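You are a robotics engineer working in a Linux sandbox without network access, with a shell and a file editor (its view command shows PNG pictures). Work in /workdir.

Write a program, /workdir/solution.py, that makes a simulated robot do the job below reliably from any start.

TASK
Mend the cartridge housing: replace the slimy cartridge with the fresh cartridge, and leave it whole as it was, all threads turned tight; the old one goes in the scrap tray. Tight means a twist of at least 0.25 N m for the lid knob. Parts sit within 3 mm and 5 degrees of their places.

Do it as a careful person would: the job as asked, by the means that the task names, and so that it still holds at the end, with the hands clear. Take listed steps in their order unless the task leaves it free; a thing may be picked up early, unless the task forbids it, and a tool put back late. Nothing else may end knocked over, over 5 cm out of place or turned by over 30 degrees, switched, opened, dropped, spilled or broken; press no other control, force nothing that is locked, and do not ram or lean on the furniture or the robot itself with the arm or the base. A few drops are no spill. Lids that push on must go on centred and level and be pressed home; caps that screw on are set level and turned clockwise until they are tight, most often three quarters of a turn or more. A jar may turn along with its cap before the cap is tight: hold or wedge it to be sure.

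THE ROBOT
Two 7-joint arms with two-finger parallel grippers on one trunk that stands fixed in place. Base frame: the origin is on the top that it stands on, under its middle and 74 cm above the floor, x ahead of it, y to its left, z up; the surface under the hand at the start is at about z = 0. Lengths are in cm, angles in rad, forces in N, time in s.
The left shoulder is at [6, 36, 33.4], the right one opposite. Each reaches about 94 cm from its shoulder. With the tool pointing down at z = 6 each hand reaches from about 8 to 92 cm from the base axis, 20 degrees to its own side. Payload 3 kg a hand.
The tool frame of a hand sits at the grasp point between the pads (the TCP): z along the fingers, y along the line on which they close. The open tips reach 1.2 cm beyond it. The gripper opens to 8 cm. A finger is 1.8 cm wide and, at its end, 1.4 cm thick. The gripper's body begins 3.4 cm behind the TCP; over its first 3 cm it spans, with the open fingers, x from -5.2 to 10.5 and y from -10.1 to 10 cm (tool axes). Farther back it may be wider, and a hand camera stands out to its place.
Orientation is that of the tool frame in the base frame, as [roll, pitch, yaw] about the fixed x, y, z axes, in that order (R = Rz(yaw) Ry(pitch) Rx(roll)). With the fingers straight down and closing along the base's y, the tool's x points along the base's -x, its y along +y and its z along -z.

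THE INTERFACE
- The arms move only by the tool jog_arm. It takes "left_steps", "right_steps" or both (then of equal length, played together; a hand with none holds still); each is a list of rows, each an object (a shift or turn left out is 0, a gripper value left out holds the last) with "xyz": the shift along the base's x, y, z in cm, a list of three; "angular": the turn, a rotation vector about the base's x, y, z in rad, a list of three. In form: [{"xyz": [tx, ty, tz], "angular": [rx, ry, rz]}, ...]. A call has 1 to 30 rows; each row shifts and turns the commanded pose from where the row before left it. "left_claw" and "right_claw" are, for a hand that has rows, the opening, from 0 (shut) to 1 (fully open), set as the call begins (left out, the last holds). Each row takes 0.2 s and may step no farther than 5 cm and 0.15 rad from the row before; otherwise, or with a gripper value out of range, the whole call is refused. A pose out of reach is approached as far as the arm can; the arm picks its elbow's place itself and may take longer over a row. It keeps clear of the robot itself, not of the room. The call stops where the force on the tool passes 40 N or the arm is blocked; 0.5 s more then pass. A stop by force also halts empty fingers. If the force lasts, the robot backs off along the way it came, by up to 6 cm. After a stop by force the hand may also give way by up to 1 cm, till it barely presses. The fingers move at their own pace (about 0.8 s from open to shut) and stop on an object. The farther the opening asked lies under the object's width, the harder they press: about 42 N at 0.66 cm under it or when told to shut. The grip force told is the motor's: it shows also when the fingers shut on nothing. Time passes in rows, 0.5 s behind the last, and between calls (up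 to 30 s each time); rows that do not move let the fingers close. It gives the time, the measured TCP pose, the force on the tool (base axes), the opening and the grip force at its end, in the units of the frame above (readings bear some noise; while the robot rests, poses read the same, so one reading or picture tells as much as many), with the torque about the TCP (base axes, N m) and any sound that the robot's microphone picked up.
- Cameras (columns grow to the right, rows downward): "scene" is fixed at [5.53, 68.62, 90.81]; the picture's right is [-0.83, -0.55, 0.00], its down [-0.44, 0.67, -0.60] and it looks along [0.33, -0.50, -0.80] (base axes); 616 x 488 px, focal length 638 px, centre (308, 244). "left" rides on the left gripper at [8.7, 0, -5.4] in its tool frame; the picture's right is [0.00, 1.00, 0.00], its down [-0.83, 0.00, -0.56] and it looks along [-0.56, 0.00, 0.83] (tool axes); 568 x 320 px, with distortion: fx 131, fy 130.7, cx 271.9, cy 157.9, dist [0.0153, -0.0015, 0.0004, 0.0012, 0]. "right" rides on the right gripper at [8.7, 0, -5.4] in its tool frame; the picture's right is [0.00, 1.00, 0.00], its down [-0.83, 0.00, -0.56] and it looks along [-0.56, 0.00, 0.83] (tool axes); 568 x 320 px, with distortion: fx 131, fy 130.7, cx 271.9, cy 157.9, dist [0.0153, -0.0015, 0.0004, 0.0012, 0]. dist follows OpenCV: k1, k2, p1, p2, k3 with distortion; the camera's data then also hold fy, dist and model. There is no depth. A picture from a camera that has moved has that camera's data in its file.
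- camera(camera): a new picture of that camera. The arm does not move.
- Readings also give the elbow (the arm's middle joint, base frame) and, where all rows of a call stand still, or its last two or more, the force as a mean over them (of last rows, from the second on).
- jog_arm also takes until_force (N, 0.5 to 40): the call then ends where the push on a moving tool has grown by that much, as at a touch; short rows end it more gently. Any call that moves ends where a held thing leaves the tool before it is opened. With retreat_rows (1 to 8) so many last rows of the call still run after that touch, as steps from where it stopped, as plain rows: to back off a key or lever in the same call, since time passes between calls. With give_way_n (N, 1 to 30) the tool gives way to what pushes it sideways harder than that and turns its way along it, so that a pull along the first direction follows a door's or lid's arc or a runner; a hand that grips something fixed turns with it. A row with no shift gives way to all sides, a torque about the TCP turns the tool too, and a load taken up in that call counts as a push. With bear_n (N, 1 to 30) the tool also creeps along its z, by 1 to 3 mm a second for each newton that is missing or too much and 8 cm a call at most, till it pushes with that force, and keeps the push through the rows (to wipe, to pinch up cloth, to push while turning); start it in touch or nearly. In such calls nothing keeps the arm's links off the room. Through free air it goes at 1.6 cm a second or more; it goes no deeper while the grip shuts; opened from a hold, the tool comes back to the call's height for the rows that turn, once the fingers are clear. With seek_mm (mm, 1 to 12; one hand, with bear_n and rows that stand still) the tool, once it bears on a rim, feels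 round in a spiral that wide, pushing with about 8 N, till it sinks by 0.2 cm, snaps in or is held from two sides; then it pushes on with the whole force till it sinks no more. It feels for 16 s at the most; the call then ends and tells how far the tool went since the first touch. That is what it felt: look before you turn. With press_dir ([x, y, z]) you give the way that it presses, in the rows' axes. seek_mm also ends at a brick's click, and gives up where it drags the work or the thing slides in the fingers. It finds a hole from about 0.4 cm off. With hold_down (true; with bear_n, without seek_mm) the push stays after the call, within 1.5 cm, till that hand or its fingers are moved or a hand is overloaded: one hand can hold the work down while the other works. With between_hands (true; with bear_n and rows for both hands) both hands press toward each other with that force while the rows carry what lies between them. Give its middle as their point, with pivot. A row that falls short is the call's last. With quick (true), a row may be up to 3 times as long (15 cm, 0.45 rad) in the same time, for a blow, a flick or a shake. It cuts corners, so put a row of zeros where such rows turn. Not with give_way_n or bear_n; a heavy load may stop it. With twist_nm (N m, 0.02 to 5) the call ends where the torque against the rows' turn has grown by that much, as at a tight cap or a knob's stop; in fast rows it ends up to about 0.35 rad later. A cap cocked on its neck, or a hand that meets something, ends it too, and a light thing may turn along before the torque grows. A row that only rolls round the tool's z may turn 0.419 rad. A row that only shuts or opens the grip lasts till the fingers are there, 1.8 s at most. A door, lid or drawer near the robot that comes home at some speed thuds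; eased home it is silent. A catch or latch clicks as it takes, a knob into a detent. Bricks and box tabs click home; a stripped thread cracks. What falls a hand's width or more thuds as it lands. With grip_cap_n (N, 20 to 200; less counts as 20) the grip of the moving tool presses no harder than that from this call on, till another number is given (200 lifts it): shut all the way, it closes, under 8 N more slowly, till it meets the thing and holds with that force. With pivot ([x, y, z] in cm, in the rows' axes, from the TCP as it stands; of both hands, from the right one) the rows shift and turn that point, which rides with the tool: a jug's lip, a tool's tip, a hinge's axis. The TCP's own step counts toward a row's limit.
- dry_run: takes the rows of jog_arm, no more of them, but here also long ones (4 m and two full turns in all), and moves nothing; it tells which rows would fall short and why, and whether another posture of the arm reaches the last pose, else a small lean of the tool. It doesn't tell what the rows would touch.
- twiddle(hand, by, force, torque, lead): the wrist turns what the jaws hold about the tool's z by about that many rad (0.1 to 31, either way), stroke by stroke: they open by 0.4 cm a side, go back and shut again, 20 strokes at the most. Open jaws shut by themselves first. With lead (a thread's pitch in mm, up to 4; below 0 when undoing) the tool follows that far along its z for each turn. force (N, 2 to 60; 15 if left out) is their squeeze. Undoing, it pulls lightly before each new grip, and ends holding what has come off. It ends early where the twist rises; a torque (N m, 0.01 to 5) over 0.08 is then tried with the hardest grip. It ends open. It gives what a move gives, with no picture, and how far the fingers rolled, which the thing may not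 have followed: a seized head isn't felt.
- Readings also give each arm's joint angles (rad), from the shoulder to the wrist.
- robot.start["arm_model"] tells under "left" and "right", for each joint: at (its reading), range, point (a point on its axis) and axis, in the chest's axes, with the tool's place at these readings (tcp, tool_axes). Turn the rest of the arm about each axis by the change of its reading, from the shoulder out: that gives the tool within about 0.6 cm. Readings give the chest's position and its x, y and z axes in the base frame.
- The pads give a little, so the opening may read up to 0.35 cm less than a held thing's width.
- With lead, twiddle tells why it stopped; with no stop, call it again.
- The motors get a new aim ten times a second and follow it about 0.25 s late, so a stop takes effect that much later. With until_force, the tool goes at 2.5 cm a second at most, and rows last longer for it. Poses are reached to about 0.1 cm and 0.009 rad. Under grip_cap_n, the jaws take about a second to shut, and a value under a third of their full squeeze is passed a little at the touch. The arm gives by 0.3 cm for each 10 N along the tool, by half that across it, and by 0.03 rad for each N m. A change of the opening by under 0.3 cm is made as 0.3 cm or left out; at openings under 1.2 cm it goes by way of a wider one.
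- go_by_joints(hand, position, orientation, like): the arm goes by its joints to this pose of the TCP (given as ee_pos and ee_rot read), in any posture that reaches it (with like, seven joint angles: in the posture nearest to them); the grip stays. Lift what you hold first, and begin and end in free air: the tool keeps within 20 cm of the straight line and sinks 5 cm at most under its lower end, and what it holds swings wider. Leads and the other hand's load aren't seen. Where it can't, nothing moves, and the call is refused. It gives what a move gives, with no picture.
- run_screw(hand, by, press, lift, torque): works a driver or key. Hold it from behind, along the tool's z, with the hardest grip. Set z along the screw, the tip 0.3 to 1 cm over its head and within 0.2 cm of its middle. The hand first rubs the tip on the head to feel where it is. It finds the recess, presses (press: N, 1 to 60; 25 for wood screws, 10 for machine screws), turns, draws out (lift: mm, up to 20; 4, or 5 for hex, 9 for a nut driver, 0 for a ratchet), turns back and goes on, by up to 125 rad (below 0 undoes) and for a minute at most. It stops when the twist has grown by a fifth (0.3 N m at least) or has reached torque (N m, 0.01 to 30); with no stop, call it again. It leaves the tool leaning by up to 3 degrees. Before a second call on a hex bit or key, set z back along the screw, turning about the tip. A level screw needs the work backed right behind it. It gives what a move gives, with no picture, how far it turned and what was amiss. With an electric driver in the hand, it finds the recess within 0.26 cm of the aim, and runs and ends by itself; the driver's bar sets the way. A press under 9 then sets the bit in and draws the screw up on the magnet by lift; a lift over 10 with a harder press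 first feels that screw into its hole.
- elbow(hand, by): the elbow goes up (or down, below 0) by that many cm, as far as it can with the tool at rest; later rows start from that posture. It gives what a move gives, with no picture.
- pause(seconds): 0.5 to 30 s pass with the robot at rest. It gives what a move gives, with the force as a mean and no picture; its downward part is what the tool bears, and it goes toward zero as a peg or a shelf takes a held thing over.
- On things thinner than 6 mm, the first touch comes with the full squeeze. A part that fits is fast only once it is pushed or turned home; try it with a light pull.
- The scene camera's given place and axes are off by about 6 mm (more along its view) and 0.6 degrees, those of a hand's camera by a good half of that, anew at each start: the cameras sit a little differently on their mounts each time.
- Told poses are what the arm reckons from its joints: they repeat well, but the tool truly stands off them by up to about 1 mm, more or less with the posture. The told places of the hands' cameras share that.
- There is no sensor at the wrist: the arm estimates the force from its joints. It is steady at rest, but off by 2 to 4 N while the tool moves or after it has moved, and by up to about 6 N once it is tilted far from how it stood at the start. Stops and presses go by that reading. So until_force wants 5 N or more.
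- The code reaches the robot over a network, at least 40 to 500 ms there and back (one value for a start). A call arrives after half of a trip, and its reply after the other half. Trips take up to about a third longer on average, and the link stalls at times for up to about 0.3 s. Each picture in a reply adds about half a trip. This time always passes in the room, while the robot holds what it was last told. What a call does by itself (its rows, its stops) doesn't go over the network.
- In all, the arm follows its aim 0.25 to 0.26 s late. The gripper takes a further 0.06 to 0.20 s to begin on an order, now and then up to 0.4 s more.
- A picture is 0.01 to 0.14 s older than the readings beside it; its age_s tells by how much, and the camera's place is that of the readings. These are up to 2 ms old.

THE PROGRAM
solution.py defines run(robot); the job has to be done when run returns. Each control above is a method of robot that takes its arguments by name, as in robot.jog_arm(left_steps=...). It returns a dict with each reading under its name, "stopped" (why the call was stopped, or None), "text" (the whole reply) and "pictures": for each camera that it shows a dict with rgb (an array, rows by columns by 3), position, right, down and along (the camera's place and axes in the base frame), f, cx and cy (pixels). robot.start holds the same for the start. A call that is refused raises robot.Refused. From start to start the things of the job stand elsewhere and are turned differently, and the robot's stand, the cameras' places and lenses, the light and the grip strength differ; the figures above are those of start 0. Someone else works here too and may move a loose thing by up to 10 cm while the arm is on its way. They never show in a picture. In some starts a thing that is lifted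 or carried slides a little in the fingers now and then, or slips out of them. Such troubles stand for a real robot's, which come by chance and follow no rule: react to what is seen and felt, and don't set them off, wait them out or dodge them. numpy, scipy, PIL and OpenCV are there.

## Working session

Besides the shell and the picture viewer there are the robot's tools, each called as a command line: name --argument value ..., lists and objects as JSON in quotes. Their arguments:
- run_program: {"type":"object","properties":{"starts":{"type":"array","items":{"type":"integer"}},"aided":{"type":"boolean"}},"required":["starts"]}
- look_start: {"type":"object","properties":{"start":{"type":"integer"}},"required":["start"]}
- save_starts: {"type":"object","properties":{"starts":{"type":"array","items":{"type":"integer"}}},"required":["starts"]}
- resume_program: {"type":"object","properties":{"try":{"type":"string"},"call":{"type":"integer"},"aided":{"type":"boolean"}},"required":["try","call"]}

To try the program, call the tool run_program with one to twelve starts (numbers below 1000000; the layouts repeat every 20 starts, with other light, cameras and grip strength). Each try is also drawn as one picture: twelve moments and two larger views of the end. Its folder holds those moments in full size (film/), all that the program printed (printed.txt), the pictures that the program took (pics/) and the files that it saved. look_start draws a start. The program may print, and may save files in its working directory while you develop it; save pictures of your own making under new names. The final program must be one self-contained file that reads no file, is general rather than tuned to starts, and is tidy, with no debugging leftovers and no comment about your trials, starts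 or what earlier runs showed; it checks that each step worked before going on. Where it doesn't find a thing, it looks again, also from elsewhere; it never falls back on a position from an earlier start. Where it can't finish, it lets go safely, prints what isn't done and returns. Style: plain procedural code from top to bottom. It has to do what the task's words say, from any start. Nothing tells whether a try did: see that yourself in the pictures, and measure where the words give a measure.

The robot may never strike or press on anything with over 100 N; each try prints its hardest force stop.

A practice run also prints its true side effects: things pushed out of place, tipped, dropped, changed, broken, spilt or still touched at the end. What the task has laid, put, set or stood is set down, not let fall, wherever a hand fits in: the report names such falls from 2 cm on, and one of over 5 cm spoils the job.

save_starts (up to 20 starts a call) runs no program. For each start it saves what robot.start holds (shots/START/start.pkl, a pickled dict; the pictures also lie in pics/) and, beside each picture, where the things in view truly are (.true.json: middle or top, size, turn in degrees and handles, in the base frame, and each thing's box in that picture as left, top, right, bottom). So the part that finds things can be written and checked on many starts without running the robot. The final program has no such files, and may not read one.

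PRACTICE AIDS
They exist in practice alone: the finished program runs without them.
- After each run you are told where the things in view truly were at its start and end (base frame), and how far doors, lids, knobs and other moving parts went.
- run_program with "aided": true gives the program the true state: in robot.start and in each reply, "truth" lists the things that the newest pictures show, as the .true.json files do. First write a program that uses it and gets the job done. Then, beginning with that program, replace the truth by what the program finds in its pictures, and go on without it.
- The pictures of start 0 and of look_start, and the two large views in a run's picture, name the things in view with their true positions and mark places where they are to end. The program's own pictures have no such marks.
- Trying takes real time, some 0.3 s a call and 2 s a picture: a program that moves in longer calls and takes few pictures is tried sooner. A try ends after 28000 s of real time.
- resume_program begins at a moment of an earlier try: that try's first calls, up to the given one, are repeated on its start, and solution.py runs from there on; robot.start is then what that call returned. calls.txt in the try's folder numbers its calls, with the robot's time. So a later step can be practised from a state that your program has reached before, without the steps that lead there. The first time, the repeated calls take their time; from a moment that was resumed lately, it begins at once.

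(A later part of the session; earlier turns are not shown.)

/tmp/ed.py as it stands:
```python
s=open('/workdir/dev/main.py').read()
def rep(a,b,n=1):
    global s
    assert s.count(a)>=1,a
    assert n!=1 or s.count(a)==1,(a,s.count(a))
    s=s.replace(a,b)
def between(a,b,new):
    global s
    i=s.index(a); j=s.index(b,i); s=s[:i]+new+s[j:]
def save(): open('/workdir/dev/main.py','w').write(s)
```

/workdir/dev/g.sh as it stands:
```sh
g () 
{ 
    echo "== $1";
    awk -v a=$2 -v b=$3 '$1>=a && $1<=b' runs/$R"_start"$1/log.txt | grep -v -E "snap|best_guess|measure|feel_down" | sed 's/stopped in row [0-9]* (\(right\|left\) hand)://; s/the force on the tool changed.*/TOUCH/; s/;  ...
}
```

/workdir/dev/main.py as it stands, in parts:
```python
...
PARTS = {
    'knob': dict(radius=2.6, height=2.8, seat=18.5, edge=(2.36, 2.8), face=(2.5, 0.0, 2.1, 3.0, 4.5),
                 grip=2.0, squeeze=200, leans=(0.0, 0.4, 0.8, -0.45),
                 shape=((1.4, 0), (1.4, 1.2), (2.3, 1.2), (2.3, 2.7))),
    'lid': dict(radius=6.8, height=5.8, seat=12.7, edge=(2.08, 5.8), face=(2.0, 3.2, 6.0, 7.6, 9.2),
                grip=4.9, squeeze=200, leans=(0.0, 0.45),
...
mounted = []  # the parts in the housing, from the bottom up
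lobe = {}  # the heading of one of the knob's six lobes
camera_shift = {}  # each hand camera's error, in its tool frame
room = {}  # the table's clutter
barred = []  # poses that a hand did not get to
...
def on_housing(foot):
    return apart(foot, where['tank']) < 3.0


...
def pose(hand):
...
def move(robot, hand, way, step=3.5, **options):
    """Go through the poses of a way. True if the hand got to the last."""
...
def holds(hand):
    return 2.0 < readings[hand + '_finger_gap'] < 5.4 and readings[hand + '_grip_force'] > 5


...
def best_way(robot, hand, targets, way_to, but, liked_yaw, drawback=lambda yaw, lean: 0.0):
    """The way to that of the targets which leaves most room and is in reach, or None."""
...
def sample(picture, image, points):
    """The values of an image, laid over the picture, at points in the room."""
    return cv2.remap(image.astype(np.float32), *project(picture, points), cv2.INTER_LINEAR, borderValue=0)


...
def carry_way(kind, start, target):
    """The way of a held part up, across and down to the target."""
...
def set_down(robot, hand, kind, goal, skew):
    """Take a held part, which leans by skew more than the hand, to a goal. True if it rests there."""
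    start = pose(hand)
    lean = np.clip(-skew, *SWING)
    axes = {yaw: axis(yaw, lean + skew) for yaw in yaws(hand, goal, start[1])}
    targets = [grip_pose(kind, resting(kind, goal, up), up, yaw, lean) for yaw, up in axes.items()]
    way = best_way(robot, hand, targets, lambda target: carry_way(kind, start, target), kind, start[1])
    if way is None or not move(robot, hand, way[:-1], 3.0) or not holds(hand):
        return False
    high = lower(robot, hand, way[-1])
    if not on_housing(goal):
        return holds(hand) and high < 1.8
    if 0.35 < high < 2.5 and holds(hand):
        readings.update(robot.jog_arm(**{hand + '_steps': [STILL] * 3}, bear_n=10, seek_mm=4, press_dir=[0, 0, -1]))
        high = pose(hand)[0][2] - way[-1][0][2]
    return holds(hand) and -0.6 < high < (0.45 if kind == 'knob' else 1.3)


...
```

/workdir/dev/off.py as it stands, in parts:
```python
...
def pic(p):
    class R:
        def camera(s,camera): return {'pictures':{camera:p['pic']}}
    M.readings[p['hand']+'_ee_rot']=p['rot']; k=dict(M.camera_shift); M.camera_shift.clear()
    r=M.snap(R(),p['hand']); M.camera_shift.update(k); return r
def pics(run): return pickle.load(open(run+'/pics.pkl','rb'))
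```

```bash
cd /workdir; . dev/g.sh; R=038; g 111 0 700 | grep -v -E "^ *[0-9.]+ +(best_way|free_spot)" | cut -c1-200; ls runs/038_start111
```

```text
== 111
   0.0 > survey 
  10.4 survey -> None 
  10.4 > set_aside  knob
  10.4  > find  knob None
  10.4   > calibrate  right
  25.3   calibrate -> None [-0.06, 0.13, -0.19]
  27.9  find -> True where [24.87, -0.0, 18.5]
  27.9  > shift  right knob [39.0, -17.0, 0.0]
  27.9   > pick  right knob [0.0, 0.0, 1.0]
  27.9    > surround  right knob [0.0, 0.0, 1.0]
  36.4    surround -> True at ([24.91, 0.03, 20.47],1.57,0.00) j56 [0.166, 0.686] gap 7.2 F [-0.2, -0.1, -0.3]  
 188.7    turn_knob  right -1 -> it has come off its thread and is still held at ([24.97, -0.03, 21.25],4.44,0.01) j56 [0.026, 0.689] gap 4.39 F [1.3, -0.1, -1.8] it has come off its thread and is sti
 190.5   pick -> True at ([24.98, -0.03, 21.24],4.44,0.01) j56 [0.026, 0.689] gap 4.34 F [1.5, 0.0, -2.1]  
 190.5   > set_down  right knob [39.0, -17.0, 0.0] -0.01
 206.3      move  right (([39.0, -17.0, 1.0],3.13,0.01)) 0.25 -> False at ([38.99, -17.0, 1.75],3.13,0.01) j56 [-0.002, 0.047] gap 4.34 F [-0.8, -0.7, 0.8]  TOUCH
 207.5      move  right (([39.0, -17.0, 1.0],3.13,0.01)) 0.25 -> False at ([38.99, -16.98, 1.74],3.13,0.01) j56 [0.002, 0.052] gap 4.34 F [-1.0, -1.1, -0.1]  TOUCH
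 207.5    lower  right ([39.0, -17.0, 2.0],3.13,0.01) -> -0.26 at ([38.99, -16.98, 1.74],3.13,0.01) j56 [0.002, 0.052] gap 4.34 F [-1.0, -1.1, -0.1]  TOUCH
 207.5   set_down -> True at ([38.99, -16.98, 1.74],3.13,0.01) j56 [0.002, 0.052] gap 4.34 F [-1.0, -1.1, -0.1]  TOUCH
 211.1  shift -> True 
 211.1  > find  knob None
 222.8  find -> True where [38.84, -16.98, 0.0]
 222.8 set_aside -> None 
 222.8 > set_aside  lid
 222.8  > find  lid None
 226.9  find -> True where [24.9, -0.02, 12.7]
 226.9  > shift  right lid [43.75, -31.5, 0.0]
 226.9   > pick  right lid [0.0, 0.0, 1.0]
 226.9    > surround  right lid [0.0, 0.0, 1.0]
 235.0    surround -> True at ([24.9, -0.02, 17.62],1.05,-0.00) j56 [0.164, 0.588] gap 7.15 F [0.4, -1.1, -1.0]  
 237.2   pick -> True at ([24.9, -0.03, 17.63],1.05,-0.00) j56 [0.164, 0.588] gap 4.37 F [-0.2, -0.8, -0.4]  
 237.2   > set_down  right lid [43.75, -31.5, 0.0] 0.00
 253.5      move  right (([43.75, -31.5, 3.9],1.31,-0.00)) 0.25 -> False at ([43.87, -31.47, 4.93],1.31,-0.01) j56 [0.129, 0.155] gap 4.37 F [-1.3, 0.3, 0.9]  TOUCH
 254.8      move  right (([43.75, -31.5, 3.9],1.31,-0.00)) 0.25 -> False at ([43.87, -31.47, 4.92],1.32,-0.01) j56 [0.127, 0.154] gap 4.37 F [0.5, 0.0, -1.0]  TOUCH
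 254.8    lower  right ([43.75, -31.5, 4.9],1.31,-0.00) -> 0.02 at ([43.87, -31.47, 4.92],1.32,-0.01) j56 [0.127, 0.154] gap 4.37 F [0.5, 0.0, -1.0]  TOUCH
 254.8   set_down -> True at ([43.87, -31.47, 4.92],1.32,-0.01) j56 [0.127, 0.154] gap 4.37 F [0.5, 0.0, -1.0]  TOUCH
 258.4  shift -> True 
 258.4  > find  lid None
 264.6  find -> True where [43.78, -31.43, 0.0]
 264.6 set_aside -> None 
 264.6 > scrap  old cartridge
 264.6  > find  tray None
 264.6   > calibrate  left
 282.3   calibrate -> None [-0.41, 0.16, 0.07]
 288.3  find -> True where [25.58, 29.99, 0.0]
 288.3  > find  old cartridge left
 292.2  find -> True where [24.91, 0.03, 2.0]
 292.2  > shift  left old cartridge [25.58, 29.99, 0.4]
 292.2   > pick  left old cartridge [0.0, 0.0, 1.0]
 292.2    > surround  left old cartridge [0.0, 0.0, 1.0]
 300.2    surround -> True at ([25.04, 0.04, 14.17],-0.26,0.71) j56 [0.318, 1.197] gap 6.4 F [0.2, -2.5, -1.0]  
 303.4   pick -> True at ([25.04, 0.04, 14.14],-0.26,0.71) j56 [0.323, 1.192] gap 4.19 F [-0.2, -2.7, -1.2]  
 303.4   > set_down  left old cartridge [25.58, 29.99, 0.4] -0.71
 319.6      move  left (([25.63, 29.9, 11.55],-1.05,0.71)) 0.25 -> False at ([25.66, 29.87, 12.57],-1.05,0.71) j56 [-0.319, 1.065] gap 4.19 F [0.3, -2.3, -1.2]  TOUCH
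 320.9      move  left (([25.63, 29.9, 11.55],-1.05,0.71)) 0.25 -> False at ([25.66, 29.9, 12.56],-1.05,0.71) j56 [-0.321, 1.063] gap 4.19 F [1.3, -1.4, 0.7]  TOUCH
 320.9    lower  left ([25.63, 29.9, 12.55],-1.05,0.71) -> 0.01 at ([25.66, 29.9, 12.56],-1.05,0.71) j56 [-0.321, 1.063] gap 4.19 F [1.3, -1.4, 0.7]  TOUCH
 320.9   set_down -> True at ([25.66, 29.9, 12.56],-1.05,0.71) j56 [-0.321, 1.063] gap 4.19 F [1.3, -1.4, 0.7]  TOUCH
 324.5  shift -> True 
 324.5  > find  tray None
 326.9  find -> True where [25.56, 30.03, 0.0]
 326.9  > find  old cartridge left
 329.3  find -> True where [25.65, 29.93, 0.4]
 329.3 scrap -> None 
 329.3 > fit  fresh cartridge
 329.3  > seat  fresh cartridge
 329.3   > find  tank right
 339.3   find -> True where [24.83, -0.04, 0.0]
 339.3   > find  fresh cartridge None
 345.1   find -> True where [26.73, -27.27, 0.0]
 345.1   > shift  right fresh cartridge [24.83, -0.04, 2.0]
 345.1    > pick  right fresh cartridge [0.0, 0.0, 1.0]
 345.1     > surround  right fresh cartridge [0.0, 0.0, 1.0]
 351.9     surround -> True at ([26.84, -27.25, 12.11],0.26,0.72) j56 [0.094, 1.127] gap 7.18 F [0.0, -1.0, 1.7]  
 355.3    pick -> True at ([26.84, -27.25, 12.18],0.27,0.72) j56 [0.091, 1.131] gap 4.3 F [-0.7, -1.0, 1.7]  
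 355.3    > set_down  right fresh cartridge [24.83, -0.04, 2.0] -0.72
 371.2       move  right (([24.92, 0.01, 13.15],0.53,0.72)) 0.25 -> False at ([24.92, 0.05, 14.25],0.53,0.72) j56 [0.079, 1.271] gap 4.25 F [-0.6, -1.0, 0.5]  TOUCH
 372.4       move  right (([24.92, 0.01, 13.15],0.53,0.72)) 0.25 -> False at ([24.93, 0.07, 14.25],0.53,0.72) j56 [0.079, 1.272] gap 4.25 F [-1.1, -1.1, 0.6]  TOUCH
 372.4     lower  right ([24.92, 0.01, 14.15],0.53,0.72) -> 0.10 at ([24.93, 0.07, 14.25],0.53,0.72) j56 [0.079, 1.272] gap 4.25 F [-1.1, -1.1, 0.6]  TOUCH
 372.4    set_down -> True at ([24.93, 0.07, 14.25],0.53,0.72) j56 [0.079, 1.272] gap 4.25 F [-1.1, -1.1, 0.6]  TOUCH
 376.0   shift -> True 
 376.0   > find  fresh cartridge right
 378.2   find -> True where [24.83, 0.05, 2.0]
 378.2  seat -> None 
 378.2 fit -> None 
 378.2 > fit  lid
 378.2  > seat  lid
 378.2   > find  tank right
 380.5   find -> True where [24.86, -0.04, 0.0]
 380.5   > find  lid None
 389.6   find -> True where [43.75, -31.43, 0.0]
 389.6   > shift  right lid [24.86, -0.04, 12.7]
 389.6    > pick  right lid [0.0, 0.0, 1.0]
 389.6     > surround  right lid [0.0, 0.0, 1.0]
 399.8     surround -> True at ([43.77, -31.35, 4.94],0.79,0.45) j56 [-0.534, 0.792] gap 7.2 F [-0.3, -0.4, -0.3]  
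 402.0    pick -> True at ([43.94, -31.33, 5.18],0.79,0.45) j56 [-0.52, 0.799] gap 4.37 F [0.4, -0.8, 7.7]  
 402.0    > set_down  right lid [24.86, -0.04, 12.7] -0.45
 413.7       move  right (([24.91, 0.01, 16.6],0.79,0.45)) 0.25 -> False at ([24.93, 0.02, 17.91],0.79,0.45) j56 [0.04, 1.133] gap 4.37 F [-1.1, -0.4, -0.5]  TOUCH
 414.8       move  right (([24.91, 0.01, 16.6],0.79,0.45)) 0.25 -> False at ([24.93, 0.02, 17.91],0.79,0.45) j56 [0.04, 1.134] gap 4.37 F [-1.5, -0.6, 0.3]  TOUCH
 414.8     lower  right ([24.91, 0.01, 17.6],0.79,0.45) -> 0.31 at ([24.93, 0.02, 17.91],0.79,0.45) j56 [0.04, 1.134] gap 4.37 F [-1.5, -0.6, 0.3]  TOUCH
 414.8    set_down -> True at ([24.93, 0.02, 17.91],0.79,0.45) j56 [0.04, 1.134] gap 4.37 F [-1.5, -0.6, 0.3]  TOUCH
 418.7   shift -> True 
 418.7   > find  lid right
 421.3   find -> True where [24.85, -0.02, 12.7]
 421.3  seat -> None 
 421.3 fit -> None 
 421.3 > fit  knob
 421.3  > seat  knob
 421.3   > find  lid right
 423.5   find -> True where [24.84, -0.03, 12.7]
 423.5   > find  knob None
 433.1   find -> True where [38.86, -16.99, 0.0]
 433.1   > shift  right knob [24.84, -0.03, 19.0]
 433.1    > pick  right knob [0.0, 0.0, 1.0]
 433.1     > surround  right knob [0.0, 0.0, 1.0]
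 444.7     surround -> True at ([38.99, -16.93, 2.04],-0.02,0.80) j56 [0.033, 1.098] gap 7.18 F [-2.1, -0.4, 1.5]  
 446.9    pick -> True at ([38.99, -16.93, 2.04],-0.02,0.80) j56 [0.033, 1.1] gap 4.36 F [-2.0, -0.1, 1.7]  
 446.9    > set_down  right knob [24.84, -0.03, 19.0] -0.80
 455.5       move  right (([24.94, 0.03, 20.0],0.51,0.80)) 0.25 -> False at ([25.01, -0.01, 21.02],0.51,0.80) j56 [0.15, 1.503] gap 4.36 F [-0.6, -0.1, 2.8]  TOUCH
 456.7       move  right (([24.94, 0.03, 20.0],0.51,0.80)) 0.25 -> False at ([25.01, -0.01, 21.02],0.51,0.80) j56 [0.152, 1.503] gap 4.36 F [-0.5, -0.1, 3.1]  TOUCH
 456.7     lower  right ([24.94, 0.03, 21.0],0.51,0.80) -> 0.02 at ([25.01, -0.01, 21.02],0.51,0.80) j56 [0.152, 1.503] gap 4.36 F [-0.5, -0.1, 3.1]  TOUCH
 456.7    set_down -> True at ([25.01, -0.01, 21.02],0.51,0.80) j56 [0.152, 1.503] gap 4.36 F [-0.5, -0.1, 3.1]  TOUCH
 460.4   shift -> True 
 460.4   > find  knob right
 462.4   find -> True where [24.84, -0.01, 19.01]
 462.4  seat -> None 
 462.4  > tighten  right knob
 462.4   > find  knob right
 464.6   find -> True where [24.85, -0.0, 19.01]
 464.6   > surround  right knob
 472.6   surround -> True at ([24.81, 0.07, 20.99],1.55,0.00) j56 [0.309, 0.721] gap 7.16 F [-0.9, -0.9, -2.6]  
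 611.4   turn_knob  right 1 -> the twist at the wrist rose to the torque asked for at ([24.98, -0.03, 20.63],2.06,0.01) j56 [0.134, 0.689] gap 6.7 F [-0.6, -0.4, -2.4] the twist at the wrist rose to t
 626.6   > find  knob right
 630.0   find -> True where [24.88, -0.13, 18.5]
 630.0  tighten -> True 
 630.0 fit -> None 
calls.txt
film
film.png
log.txt
pics
pics.pkl
printed.txt
solution.py
state.pkl
```

View /workdir/runs/038_start111/film.png

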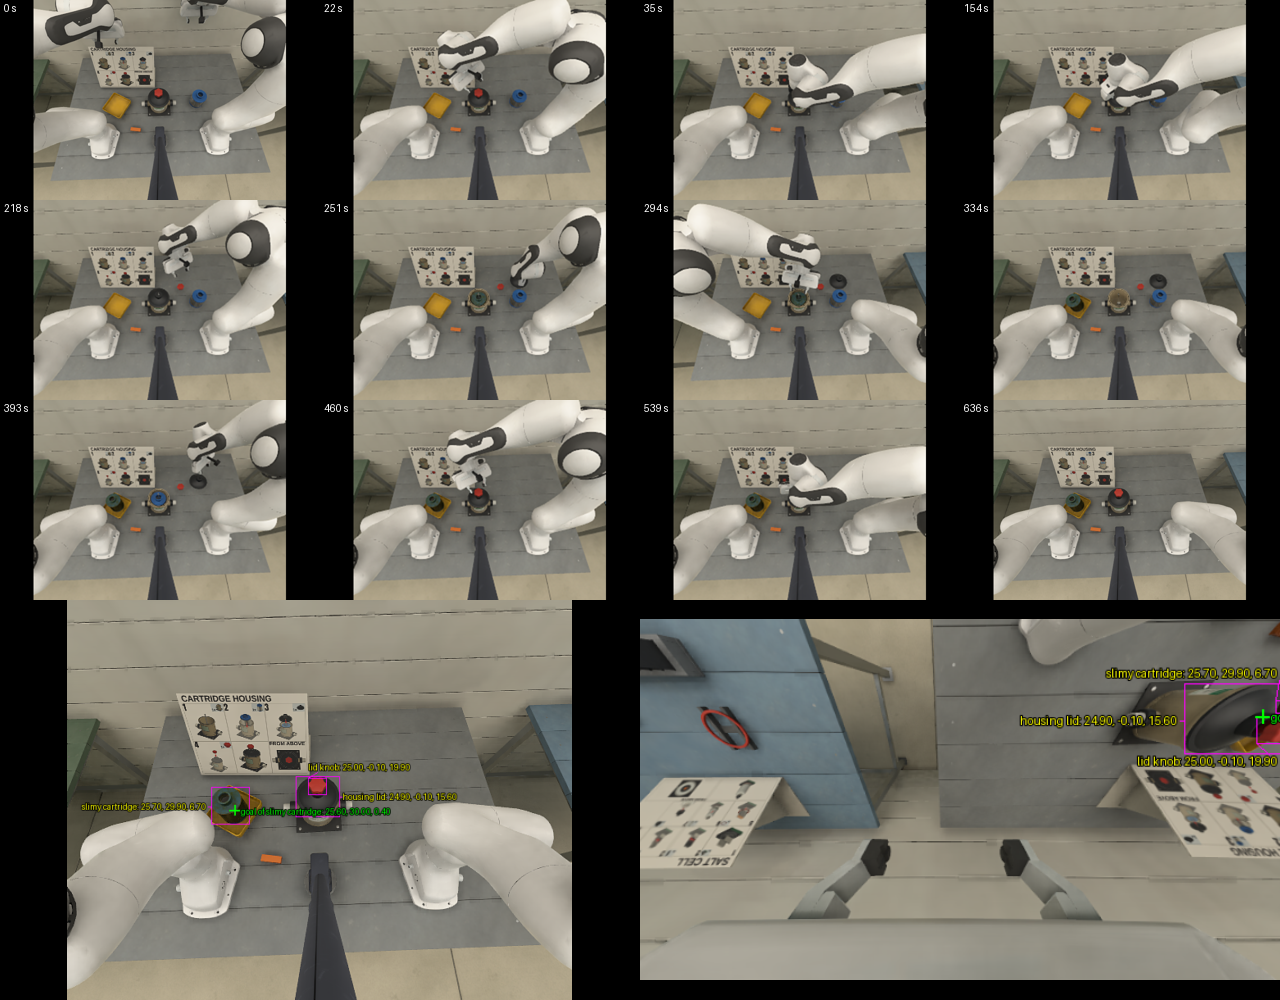

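```bash
cd /workdir; cat > /tmp/e2.py <<'EOF'
exec(open('/tmp/ed.py').read())
rep("""lobe = {}  # the heading of one of the knob's six lobes
""","""lobe = {}  # the heading of one of the knob's six lobes
turned = dict.fromkeys(PARTS, 0.0)  # how far the hands have turned each part while they carried it
""")
rep("""    way = best_way(robot, hand, targets, lambda target: carry_way(kind, start, target), kind, start[1])
    if way is None or not move(robot, hand, way[:-1], 3.0) or not holds(hand):
        return False
""","""    as_found = start[1] - turned[kind]
    way = best_way(robot, hand, targets, lambda target: carry_way(kind, start, target), kind, start[1],
                   lambda yaw, lean: 6 * abs(yaw - as_found) if kind == 'lid' and on_housing(goal) else 0.0)
    carried = way and move(robot, hand, way[:-1], 3.0)
    turned[kind] += pose(hand)[1] - start[1]
    if not carried or not holds(hand):
        return False
""")
save()
EOF
python3 /tmp/e2.py; cat dev/main.py dev/wrap.py > solution.py; python3 -c "import solution"
```

```text
(no output)
```

run_program --starts '[112,113,114,115,116,117,118,119,120,121,122,131]'

```text
start 112: the program ran to its end; ended at 616 s after 185 calls; force stops 0; side effects: none; picture: runs/039_start112/film.png
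truly, at the start (base frame, cm): fresh cartridge middle [12.7, -21.2, 6.3], turned -110.0 degrees; housing lid middle [30.0, -5.0, 15.6], turned -90.0 degrees; lid knob middle [30.0, -5.0, 19.9], turned -90.0 degrees; scrap top [26.6, 21.2, 0.4], turned -116.0 degrees; leaflet middle [59.1, 18.6, 13.3], turned -90.0 degrees
truly, at the end (base frame, cm): fresh cartridge middle [30.0, -5.1, 8.3], turned -111.0 degrees; housing lid middle [30.0, -5.1, 15.6], turned -90.0 degrees; lid knob middle [30.0, -5.0, 19.9], turned -133.0 degrees; slimy cartridge middle [26.8, 21.2, 6.7], turned -90.0 degrees; scrap top [26.6, 21.2, 0.4], turned -116.0 degrees
Done: the fresh cartridge is in, the knob is tight and the old cartridge is in the tray.
end t616

start 113: the program ran to its end; ended at 646 s after 211 calls; force stops 0; side effects: none; picture: runs/039_start113/film.png
truly, at the start (base frame, cm): fresh cartridge middle [34.5, -23.4, 6.3], turned 20.0 degrees; housing lid middle [35.0, 5.0, 15.6], turned -90.0 degrees; lid knob middle [35.0, 5.0, 19.9], turned -90.0 degrees; scrap top [36.6, 29.5, 0.4], turned -85.0 degrees; leaflet middle [57.2, 44.1, 13.3], turned -93.0 degrees; scrap tray middle [36.6, 29.5, 1.5], turned -85.0 degrees
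truly, at the end (base frame, cm): housing lid middle [34.9, 5.0, 15.6], turned -93.0 degrees; lid knob middle [35.0, 5.0, 19.9], turned 106.0 degrees; slimy cartridge middle [36.6, 29.5, 6.7], turned 180.0 degrees; scrap top [36.6, 29.5, 0.4], turned -85.0 degrees
Done: the fresh cartridge is in, the knob is tight and the old cartridge is in the tray.
end t646

start 114: the program ran to its end; ended at 671 s after 189 calls; force stops 0; side effects: none; picture: runs/039_start114/film.png
truly, at the start (base frame, cm): fresh cartridge middle [19.3, -27.0, 6.3], turned -59.0 degrees; housing lid middle [30.0, -5.0, 15.6], turned -90.0 degrees; lid knob middle [30.0, -5.0, 19.9], turned -90.0 degrees; scrap top [26.7, 19.6, 0.4], turned -110.0 degrees; leaflet middle [60.3, 19.3, 13.3], turned -83.0 degrees
truly, at the end (base frame, cm): fresh cartridge middle [29.9, -5.2, 8.3], turned -62.0 degrees; housing lid middle [30.0, -5.2, 15.6], turned -92.0 degrees; lid knob middle [29.9, -5.1, 19.9], turned -136.0 degrees; slimy cartridge middle [26.9, 19.4, 6.7], turned -90.0 degrees; scrap top [26.7, 19.5, 0.4], turned -110.0 degrees
Done: the fresh cartridge is in, the knob is tight and the old cartridge is in the tray.
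end t671

start 115: the program ran to its end; ended at 625 s after 189 calls; force stops 0; side effects: none; picture: runs/039_start115/film.png
truly, at the start (base frame, cm): fresh cartridge middle [20.0, -26.5, 6.3], turned -61.0 degrees; housing lid middle [30.0, 0.0, 15.6], turned -90.0 degrees; lid knob middle [30.0, 0.0, 19.9], turned -90.0 degrees; scrap top [25.0, 28.8, 0.4], turned -95.0 degrees; leaflet middle [57.1, 26.1, 13.3], turned -103.0 degrees
truly, at the end (base frame, cm): fresh cartridge middle [30.1, -0.1, 8.3], turned -60.0 degrees; housing lid middle [30.0, -0.2, 15.6], turned -90.0 degrees; lid knob middle [30.0, -0.1, 19.9], turned -132.0 degrees; slimy cartridge middle [25.0, 28.9, 6.7], turned -90.0 degrees; scrap top [25.0, 28.8, 0.4], turned -95.0 degrees
Done: the fresh cartridge is in, the knob is tight and the old cartridge is in the tray.
end t625

start 116: the program ran to its end; ended at 627 s after 191 calls; force stops 0; side effects: none; picture: runs/039_start116/film.png
truly, at the start (base frame, cm): fresh cartridge middle [24.6, -24.4, 6.3], turned -40.0 degrees; housing lid middle [20.0, 0.0, 15.6], turned -90.0 degrees; lid knob middle [20.0, 0.0, 19.9], turned -90.0 degrees; scrap top [20.8, 29.6, 0.4], turned -89.0 degrees; leaflet middle [50.0, 22.5, 13.3], turned -96.0 degrees
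truly, at the end (base frame, cm): housing lid middle [19.9, 0.0, 15.6], turned -90.0 degrees; lid knob middle [20.0, 0.0, 19.9], turned -31.0 degrees; slimy cartridge middle [20.9, 29.5, 6.7], turned -90.0 degrees; scrap top [20.8, 29.6, 0.4], turned -89.0 degrees
Done: the fresh cartridge is in, the knob is tight and the old cartridge is in the tray.
end t627

start 117: the program ran to its end; ended at 727 s after 209 calls; force stops 0; side effects: none; picture: runs/039_start117/film.png
truly, at the start (base frame, cm): fresh cartridge middle [29.0, -24.5, 6.3], turned -56.0 degrees; housing lid middle [35.0, 5.0, 15.6], turned -90.0 degrees; lid knob middle [35.0, 5.0, 19.9], turned -90.0 degrees; scrap top [33.8, 29.5, 0.4], turned -73.0 degrees; leaflet middle [60.7, 26.7, 13.3], turned -81.0 degrees; scrap tray middle [33.8, 29.5, 1.5], turned -73.0 degrees; housing tank middle [35.0, 5.0, 9.9], turned -90.0 degrees
truly, at the end (base frame, cm): fresh cartridge middle [35.0, 5.0, 8.3], turned -56.0 degrees; housing lid middle [34.9, 5.0, 15.6], turned -90.0 degrees; lid knob middle [35.0, 5.0, 19.9], turned 106.0 degrees; slimy cartridge middle [33.9, 29.4, 6.7], turned -106.0 degrees; scrap top [33.8, 29.5, 0.4], turned -73.0 degrees
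t313 set_down old cartridge failed, holds False, at [35.08, 4.95, 23.59], 0.1 from the housing
Done: the fresh cartridge is in, the knob is tight and the old cartridge is in the tray.
end t727

start 118: the program ran to its end; ended at 324 s after 99 calls; force stops 0; side effects: none; picture: runs/039_start118/film.png
truly, at the start (base frame, cm): fresh cartridge middle [24.0, -28.6, 6.3], turned -33.0 degrees; housing lid middle [25.0, -5.0, 15.6], turned -90.0 degrees; lid knob middle [25.0, -5.0, 19.9], turned -90.0 degrees; scrap top [29.2, 21.5, 0.4], turned -85.0 degrees; leaflet middle [54.1, 24.1, 13.3], turned -79.0 degrees
truly, at the end (base frame, cm): fresh cartridge middle [24.0, -28.6, 6.3], turned -33.0 degrees; housing lid middle [53.5, -11.8, 2.9], turned -90.0 degrees; lid knob middle [40.7, -20.4, 1.4], turned -141.0 degrees; slimy cartridge middle [25.0, -5.0, 8.3], turned -90.0 degrees; scrap top [29.2, 21.5, 0.4], turned -85.0 degrees
Stopped: the housing cannot be measured. Not done: scrap the old cartridge, put the fresh cartridge in, put the lid on, turn the knob tight.
end t324

start 119: the program ran to its end; ended at 732 s after 195 calls; force stops 0; side effects: none; picture: runs/039_start119/film.png
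truly, at the start (base frame, cm): fresh cartridge middle [37.0, -20.5, 6.3], turned 164.0 degrees; housing lid middle [25.0, 0.0, 15.6], turned -90.0 degrees; lid knob middle [25.0, 0.0, 19.9], turned -90.0 degrees; scrap top [23.0, 27.3, 0.4], turned -73.0 degrees; leaflet middle [50.8, 20.3, 13.3], turned -103.0 degrees
truly, at the end (base frame, cm): housing lid middle [24.9, -0.2, 15.6], turned -91.0 degrees; lid knob middle [24.9, -0.1, 19.9], turned 55.0 degrees; slimy cartridge middle [23.1, 27.2, 6.7], turned -90.0 degrees; scrap top [23.0, 27.3, 0.4], turned -73.0 degrees
Done: the fresh cartridge is in, the knob is tight and the old cartridge is in the tray.
end t732

start 120: the program ran to its end; ended at 681 s after 221 calls; force stops 0; side effects: none; picture: runs/039_start120/film.png
truly, at the start (base frame, cm): fresh cartridge middle [24.7, -15.5, 6.3], turned 170.0 degrees; housing lid middle [35.0, 10.0, 15.6], turned -90.0 degrees; lid knob middle [35.0, 10.0, 19.9], turned -90.0 degrees; scrap top [37.7, 37.7, 0.4], turned -98.0 degrees; leaflet middle [60.5, 34.2, 13.3], turned -85.0 degrees; housing tank middle [35.0, 10.0, 9.9], turned -90.0 degrees
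truly, at the end (base frame, cm): housing lid middle [35.0, 9.8, 15.6], turned -88.0 degrees; lid knob middle [35.0, 9.9, 19.9], turned -139.0 degrees; slimy cartridge middle [37.7, 37.7, 6.7], turned -165.0 degrees; scrap top [37.7, 37.7, 0.4], turned -98.0 degrees
t405 set_down lid failed, holds False, at [53.04, -4.73, 25.24], 23.3 from the housing
Done: the fresh cartridge is in, the knob is tight and the old cartridge is in the tray.
end t681

start 121: the program ran to its end; ended at 708 s after 212 calls; force stops 0; side effects: none; picture: runs/039_start121/film.png
truly, at the start (base frame, cm): fresh cartridge middle [42.3, -32.7, 6.3], turned -35.0 degrees; housing lid middle [35.0, 0.0, 15.6], turned -90.0 degrees; lid knob middle [35.0, 0.0, 19.9], turned -90.0 degrees; scrap top [30.9, 29.1, 0.4], turned -72.0 degrees; leaflet middle [59.2, 17.7, 13.3], turned -84.0 degrees
truly, at the end (base frame, cm): housing lid middle [34.9, -0.1, 15.6], turned -89.0 degrees; lid knob middle [35.0, 0.0, 19.9], turned -171.0 degrees; slimy cartridge middle [30.9, 29.0, 6.7], turned -105.0 degrees; scrap top [30.9, 29.1, 0.4], turned -72.0 degrees
Done: the fresh cartridge is in, the knob is tight and the old cartridge is in the tray.
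end t708

start 122: the program ran to its end; ended at 883 s after 276 calls; force stops 0; side effects: none; picture: runs/039_start122/film.png
truly, at the start (base frame, cm): fresh cartridge middle [29.5, -30.2, 6.3], turned -85.0 degrees; housing lid middle [35.0, 0.0, 15.6], turned -90.0 degrees; lid knob middle [35.0, 0.0, 19.9], turned -90.0 degrees; scrap top [34.3, 28.6, 0.4], turned -71.0 degrees; leaflet middle [67.6, 23.0, 13.3], turned -84.0 degrees; housing tank middle [35.0, 0.0, 9.9], turned -90.0 degrees
truly, at the end (base frame, cm): fresh cartridge middle [35.0, -0.2, 8.3], turned -88.0 degrees; housing lid middle [35.0, -0.2, 15.6], turned -88.0 degrees; lid knob middle [35.0, -0.1, 19.9], turned -76.0 degrees; slimy cartridge middle [34.3, 28.6, 6.7], turned -90.0 degrees; scrap top [34.3, 28.6, 0.4], turned -71.0 degrees
t372 set_down fresh cartridge failed, holds False, at [29.73, -30.35, 32.72], 30.7 from the housing
t511 set_down knob failed, holds False, at [43.38, -20.68, 16.51], 22.1 from the housing
t595 study knob tilt 55 true None
Done: the fresh cartridge is in, the knob is tight and the old cartridge is in the tray.
end t883

start 131: the program ran to its end; ended at 702 s after 233 calls; force stops 0; side effects: none; picture: runs/039_start131/film.png
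truly, at the start (base frame, cm): fresh cartridge middle [26.9, -27.2, 6.3], turned 101.0 degrees; housing lid middle [25.0, 0.0, 15.6], turned -90.0 degrees; lid knob middle [25.0, 0.0, 19.9], turned -90.0 degrees; scrap top [25.6, 30.0, 0.4], turned -119.0 degrees; leaflet middle [50.4, 23.3, 13.3], turned -92.0 degrees
truly, at the end (base frame, cm): housing lid middle [25.0, -0.1, 15.6], turned -89.0 degrees; lid knob middle [25.0, 0.0, 19.9], turned 103.0 degrees; slimy cartridge middle [25.7, 29.9, 6.7], turned -120.0 degrees; scrap top [25.6, 30.0, 0.4], turned -119.0 degrees
t186 set_down knob failed, holds False, at [35.36, -12.57, 23.52], 16.2 from the housing
t238 study knob tilt 86 true None
Done: the fresh cartridge is in, the knob is tight and the old cartridge is in the tray.
end t702
```

```bash
cd /workdir; awk '$1>=235' runs/039_start118/log.txt | cut -c1-200; cat dev/off.py; cat dev/pm.py; ls runs/039_start118/pics | tail -30
```

```text
 236.8     feel_down  right ([53.5, -12.0, 6.9],1.05,-0.00) -> True at ([53.46, -11.99, 6.94],1.05,-0.01) j56 [0.592, 0.518] gap 4.37 F [0.6, 0.0, -1.6]  
 239.6      move  right (([53.5, -12.0, 3.9],1.05,-0.00)) 0.25 -> False at ([53.51, -11.95, 4.99],1.05,-0.01) j56 [0.634, 0.489] gap 4.37 F [0.6, -0.3, 0.4] stopped in row 11 (right hand): the force o
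 240.8      move  right (([53.5, -12.0, 3.9],1.05,-0.00)) 0.25 -> False at ([53.53, -12.0, 4.98],1.05,-0.01) j56 [0.628, 0.49] gap 4.37 F [0.3, -0.8, 0.6] stopped in row 3 (right hand): the force on t
 240.8     feel_down  right ([53.5, -12.0, 3.9],1.05,-0.00) 0.25 -> False at ([53.53, -12.0, 4.98],1.05,-0.01) j56 [0.628, 0.49] gap 4.37 F [0.3, -0.8, 0.6] stopped in row 3 (right hand): the force on
 240.8    lower  right ([53.5, -12.0, 4.9],1.05,-0.00) -> 0.08 at ([53.53, -12.0, 4.98],1.05,-0.01) j56 [0.628, 0.49] gap 4.37 F [0.3, -0.8, 0.6] stopped in row 3 (right hand): the force on the tool c
 240.8   set_down -> True at ([53.53, -12.0, 4.98],1.05,-0.01) j56 [0.628, 0.49] gap 4.37 F [0.3, -0.8, 0.6] stopped in row 3 (right hand): the force on the tool changed by as much as was asked; the c
 244.3  shift -> True 
 244.3  > find  lid None
 244.3   best_way  right  None 1.05 -> (([53.46, -11.99, 17.0],1.05,0.00),([55.01, -14.62, 17.0],-1.05,0.71),([55.01, -14.62, 13.02],-1.05,0.71)) 
 253.2   feel_down  right ([55.01, -14.62, 13.02],-1.05,0.71) -> True at ([55.01, -14.7, 12.96],-1.05,0.72) j56 [1.141, 1.337] gap 7.98 F [0.6, 0.3, -1.5]  
 253.2   snap 8 right [53.92, -12.34, 23.19] -1.05
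 253.2   best_guess (pic) lid 25.00 -> (1.00,[54.0, -12.25, 0.0]) 
 253.2   measure pic lid [54.0, -12.25, 0.0] -> ([53.57, -12.02, 0.06],0.24) 
 253.2  find -> True where [53.57, -12.02, 0.0]
 253.2 set_aside -> None 
 253.2 > scrap  old cartridge
 253.2  > find  tray None
 253.2   > calibrate  left
 258.6     ELBOW {'hand': 'right', 'by': 30} [-15.82, -54.48, 49.19] ([27.99, -61.98, 45.1],0.00,-0.00)
 260.9    best_way  left  None -1.62 -> (([28.02, 61.99, 45.01],0.00,0.00),([25.01, -8.21, 30.0],-1.57,0.71),([25.01, -8.21, 26.22],-1.57,0.71)) 
 269.3    feel_down  left ([25.01, -8.21, 26.22],-1.57,0.71) -> True at ([24.98, -8.15, 26.17],-1.57,0.72) j56 [-0.482, 1.805] gap 8.01 F [2.3, 0.6, 0.3]  
 269.3    snap 9 left [24.94, -5.13, 35.91] -1.57
 269.3    best_guess (pic) tank 13.00 -> (0.95,[25.0, -5.25, 0.0]) 
 269.3    measure pic tank [25.0, -5.25, 0.0] -> ([24.84, -5.07, -0.39],-0.14) 
 269.3    best_way  left  None -0.78 -> (([24.98, -8.15, 26.17],-1.57,0.72),([26.98, -7.21, 26.22],-0.79,0.71),([26.98, -7.21, 26.22],-0.79,0.71)) 
 272.6    snap 10 left [24.79, -5.02, 36.01] -0.79
 272.6    best_guess (pic) tank 13.00 -> (0.96,[25.0, -5.25, 0.0]) 
 272.6    measure pic tank [25.0, -5.25, 0.0] -> ([24.89, -5.03, -0.05],-0.09) 
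 272.6    best_way  left  None 0.06 -> (([26.99, -7.2, 26.28],-0.79,0.71),([27.92, -5.03, 26.22],0.00,0.71),([27.92, -5.03, 26.22],0.00,0.71)) 
 276.2    snap 11 left [24.95, -5.05, 35.95] -0.00
 276.2    best_guess (pic) tank 13.00 -> (0.98,[25.25, -5.25, 0.0]) 
 276.2    measure pic tank [25.25, -5.25, 0.0] -> ([25.18, -5.29, -0.02],-0.36) 
 282.0    best_way  left  None -1.62 -> (([27.91, 61.92, 44.92],-0.00,-0.01),([25.18, -8.32, 30.0],-1.57,0.71),([25.18, -8.32, 26.22],-1.57,0.71)) 
 290.4    feel_down  left ([25.18, -8.32, 26.22],-1.57,0.71) -> True at ([25.19, -8.31, 26.15],-1.58,0.71) j56 [-0.457, 1.787] gap 8.01 F [1.3, 0.5, -1.2]  
 290.4    snap 12 left [25.18, -5.25, 35.9] -1.58
 290.4    best_guess (pic) tank 13.00 -> (0.95,[25.0, -5.25, 0.0]) 
 290.4    measure pic tank [25.0, -5.25, 0.0] -> ([24.88, -5.07, -0.3],-0.00) 
 290.4    best_way  left  None -0.78 -> (([25.19, -8.31, 26.15],-1.58,0.71),([27.02, -7.21, 26.22],-0.79,0.71),([27.02, -7.21, 26.22],-0.79,0.71)) 
 293.9    snap 13 left [24.87, -5.08, 35.98] -0.78
 293.9    best_guess (pic) tank 13.00 -> (0.96,[25.0, -5.25, 0.0]) 
 293.9    measure pic tank [25.0, -5.25, 0.0] -> None 
 293.9    best_way  left  None 0.06 -> (([27.06, -7.2, 26.25],-0.78,0.72),([27.91, -5.07, 26.22],0.00,0.71),([27.91, -5.07, 26.22],0.00,0.71)) 
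 297.3    snap 14 left [24.9, -4.98, 35.98] -0.00
 297.3    best_guess (pic) tank 13.00 -> (0.98,[25.25, -5.25, 0.0]) 
 297.3    measure pic tank [25.25, -5.25, 0.0] -> ([25.04, -5.31, -0.04],-0.40) 
 303.0    best_way  left  None -1.62 -> (([27.95, 61.94, 45.01],-0.00,0.00),([25.04, -8.34, 30.0],-1.57,0.71),([25.04, -8.34, 26.22],-1.57,0.71)) 
 311.4    feel_down  left ([25.04, -8.34, 26.22],-1.57,0.71) -> True at ([25.0, -8.32, 26.24],-1.57,0.72) j56 [-0.426, 1.777] gap 8.01 F [1.8, 0.6, -1.0]  
 311.4    snap 15 left [24.95, -5.3, 35.98] -1.57
 311.4    best_guess (pic) tank 13.00 -> (0.95,[25.0, -5.25, 0.0]) 
 311.4    measure pic tank [25.0, -5.25, 0.0] -> ([24.87, -5.13, -0.3],-0.19) 
 311.4    best_way  left  None -0.78 -> (([25.0, -8.32, 26.24],-1.57,0.72),([27.01, -7.28, 26.22],-0.79,0.71),([27.01, -7.28, 26.22],-0.79,0.71)) 
 314.8    snap 16 left [24.95, -5.12, 35.99] -0.78
 314.8    best_guess (pic) tank 13.00 -> (0.96,[25.0, -5.25, 0.0]) 
 314.8    measure pic tank [25.0, -5.25, 0.0] -> None 
 314.8    best_way  left  None 0.06 -> (([27.07, -7.29, 26.27],-0.78,0.72),([27.9, -5.13, 26.22],0.00,0.71),([27.9, -5.13, 26.22],0.00,0.71)) 
 318.1    snap 17 left [24.86, -5.19, 35.88] 0.00
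 318.1    best_guess (pic) tank 13.00 -> (0.98,[25.25, -5.25, 0.0]) 
 318.1    measure pic tank [25.25, -5.25, 0.0] -> ([25.15, -5.3, -0.04],-0.28) 
# offline helpers: replay stored pictures through main.py's snap
import sys,pickle,glob,re,numpy as np,cv2
sys.path.insert(0,'/workdir/dev'); import main as M
from vis0 import tile,T
np.set_printoptions(suppress=True,linewidth=200,precision=2)
def pic(p):
    class R:
        def camera(s,camera): return {'pictures':{camera:p['pic']}}
    M.readings[p['hand']+'_ee_rot']=p['rot']; k=dict(M.camera_shift); M.camera_shift.clear()
    r=M.snap(R(),p['hand']); M.camera_shift.update(k); return r
def pics(run): return pickle.load(open(run+'/pics.pkl','rb'))
import sys,pickle,cv2,numpy as np
# pm.py out cols scale tags(comma or all) runs...
out,cols,sc,tags=sys.argv[1],int(sys.argv[2]),float(sys.argv[3]),sys.argv[4]
runs=sys.argv[5:]; crop=None
if runs[0].startswith('crop='): crop=[int(x) for x in runs[0][5:].split(',')]; runs=runs[1:]
ims=[]
for r in runs:
    for i,p in enumerate(pickle.load(open(r+'/pics.pkl','rb'))):
        if tags=='all' or p['tag'] in tags.split(',') or str(i) in tags.split(','):
            im=p['pic']['rgb'][...,::-1].copy()
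            if crop: im=im[crop[1]:crop[3],crop[0]:crop[2]]
            im=cv2.resize(im,None,fx=sc,fy=sc,interpolation=cv2.INTER_CUBIC if sc>1 else cv2.INTER_AREA)
            cv2.putText(im,'%s %d %s'%(r.rstrip('/').split('start')[-1],i,p['tag']),(4,14),0,0.5,(0,255,255),1); ims.append(im)
H,W=ims[0].shape[:2]; rows=-(-len(ims)//cols)
M=np.zeros((rows*H,cols*W,3),np.uint8)
for k,i in enumerate(ims): M[k//cols*H:k//cols*H+H,k%cols*W:k%cols*W+W]=cv2.resize(i,(W,H))
cv2.imwrite(out,M)
019_right.json
019_right.png
022_right.json
022_right.png
026_right.json
026_right.png
057_right.json
057_right.png
060_right.json
060_right.png
079_right.json
079_right.png
086_left.json
086_left.png
089_left.json
089_left.png
092_left.json
092_left.png
098_left.json
098_left.png
101_left.json
101_left.png
105_left.json
105_left.png
110_left.json
110_left.png
114_left.json
114_left.png
117_left.json
117_left.png
```

```bash
cd /workdir; cat > /tmp/v1.py <<'EOF'
import sys; sys.path.insert(0,'/workdir/dev')
from off import *
P=pics('runs/039_start118')
ims=[]
for i in (9,10,11,13):
    p=pic(P[i]); 
    # ortho at rim height
    g=np.stack(np.meshgrid(np.linspace(34,16,400),np.linspace(4,-14,400),indexing='ij'),-1)
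    pts=np.dstack([g,np.full(g.shape[:2],13.5)])
    o=np.clip(M.sample(p,p['rgb'],pts)*130,0,255).astype(np.uint8)[...,::-1].copy()
    radii=np.linspace(4,8,200)
    TT=np.arange(400)*np.pi/200
    c=np.array([25,-5.15,13.5])+np.multiply.outer(radii,np.stack([np.cos(TT),np.sin(TT),0*TT],-1))
    u=np.clip(M.sample(p,p['rgb'],c)*130,0,255).astype(np.uint8)[...,::-1].copy()
    for r in (5.33,6.03,6.73): u[int((r-4)*50),::8]=(0,0,255)
    ims.append(np.vstack([o,u]))
cv2.imwrite('/tmp/a.png',np.hstack(ims))
EOF
python3 /tmp/v1.py
```

```text
(no output)
```

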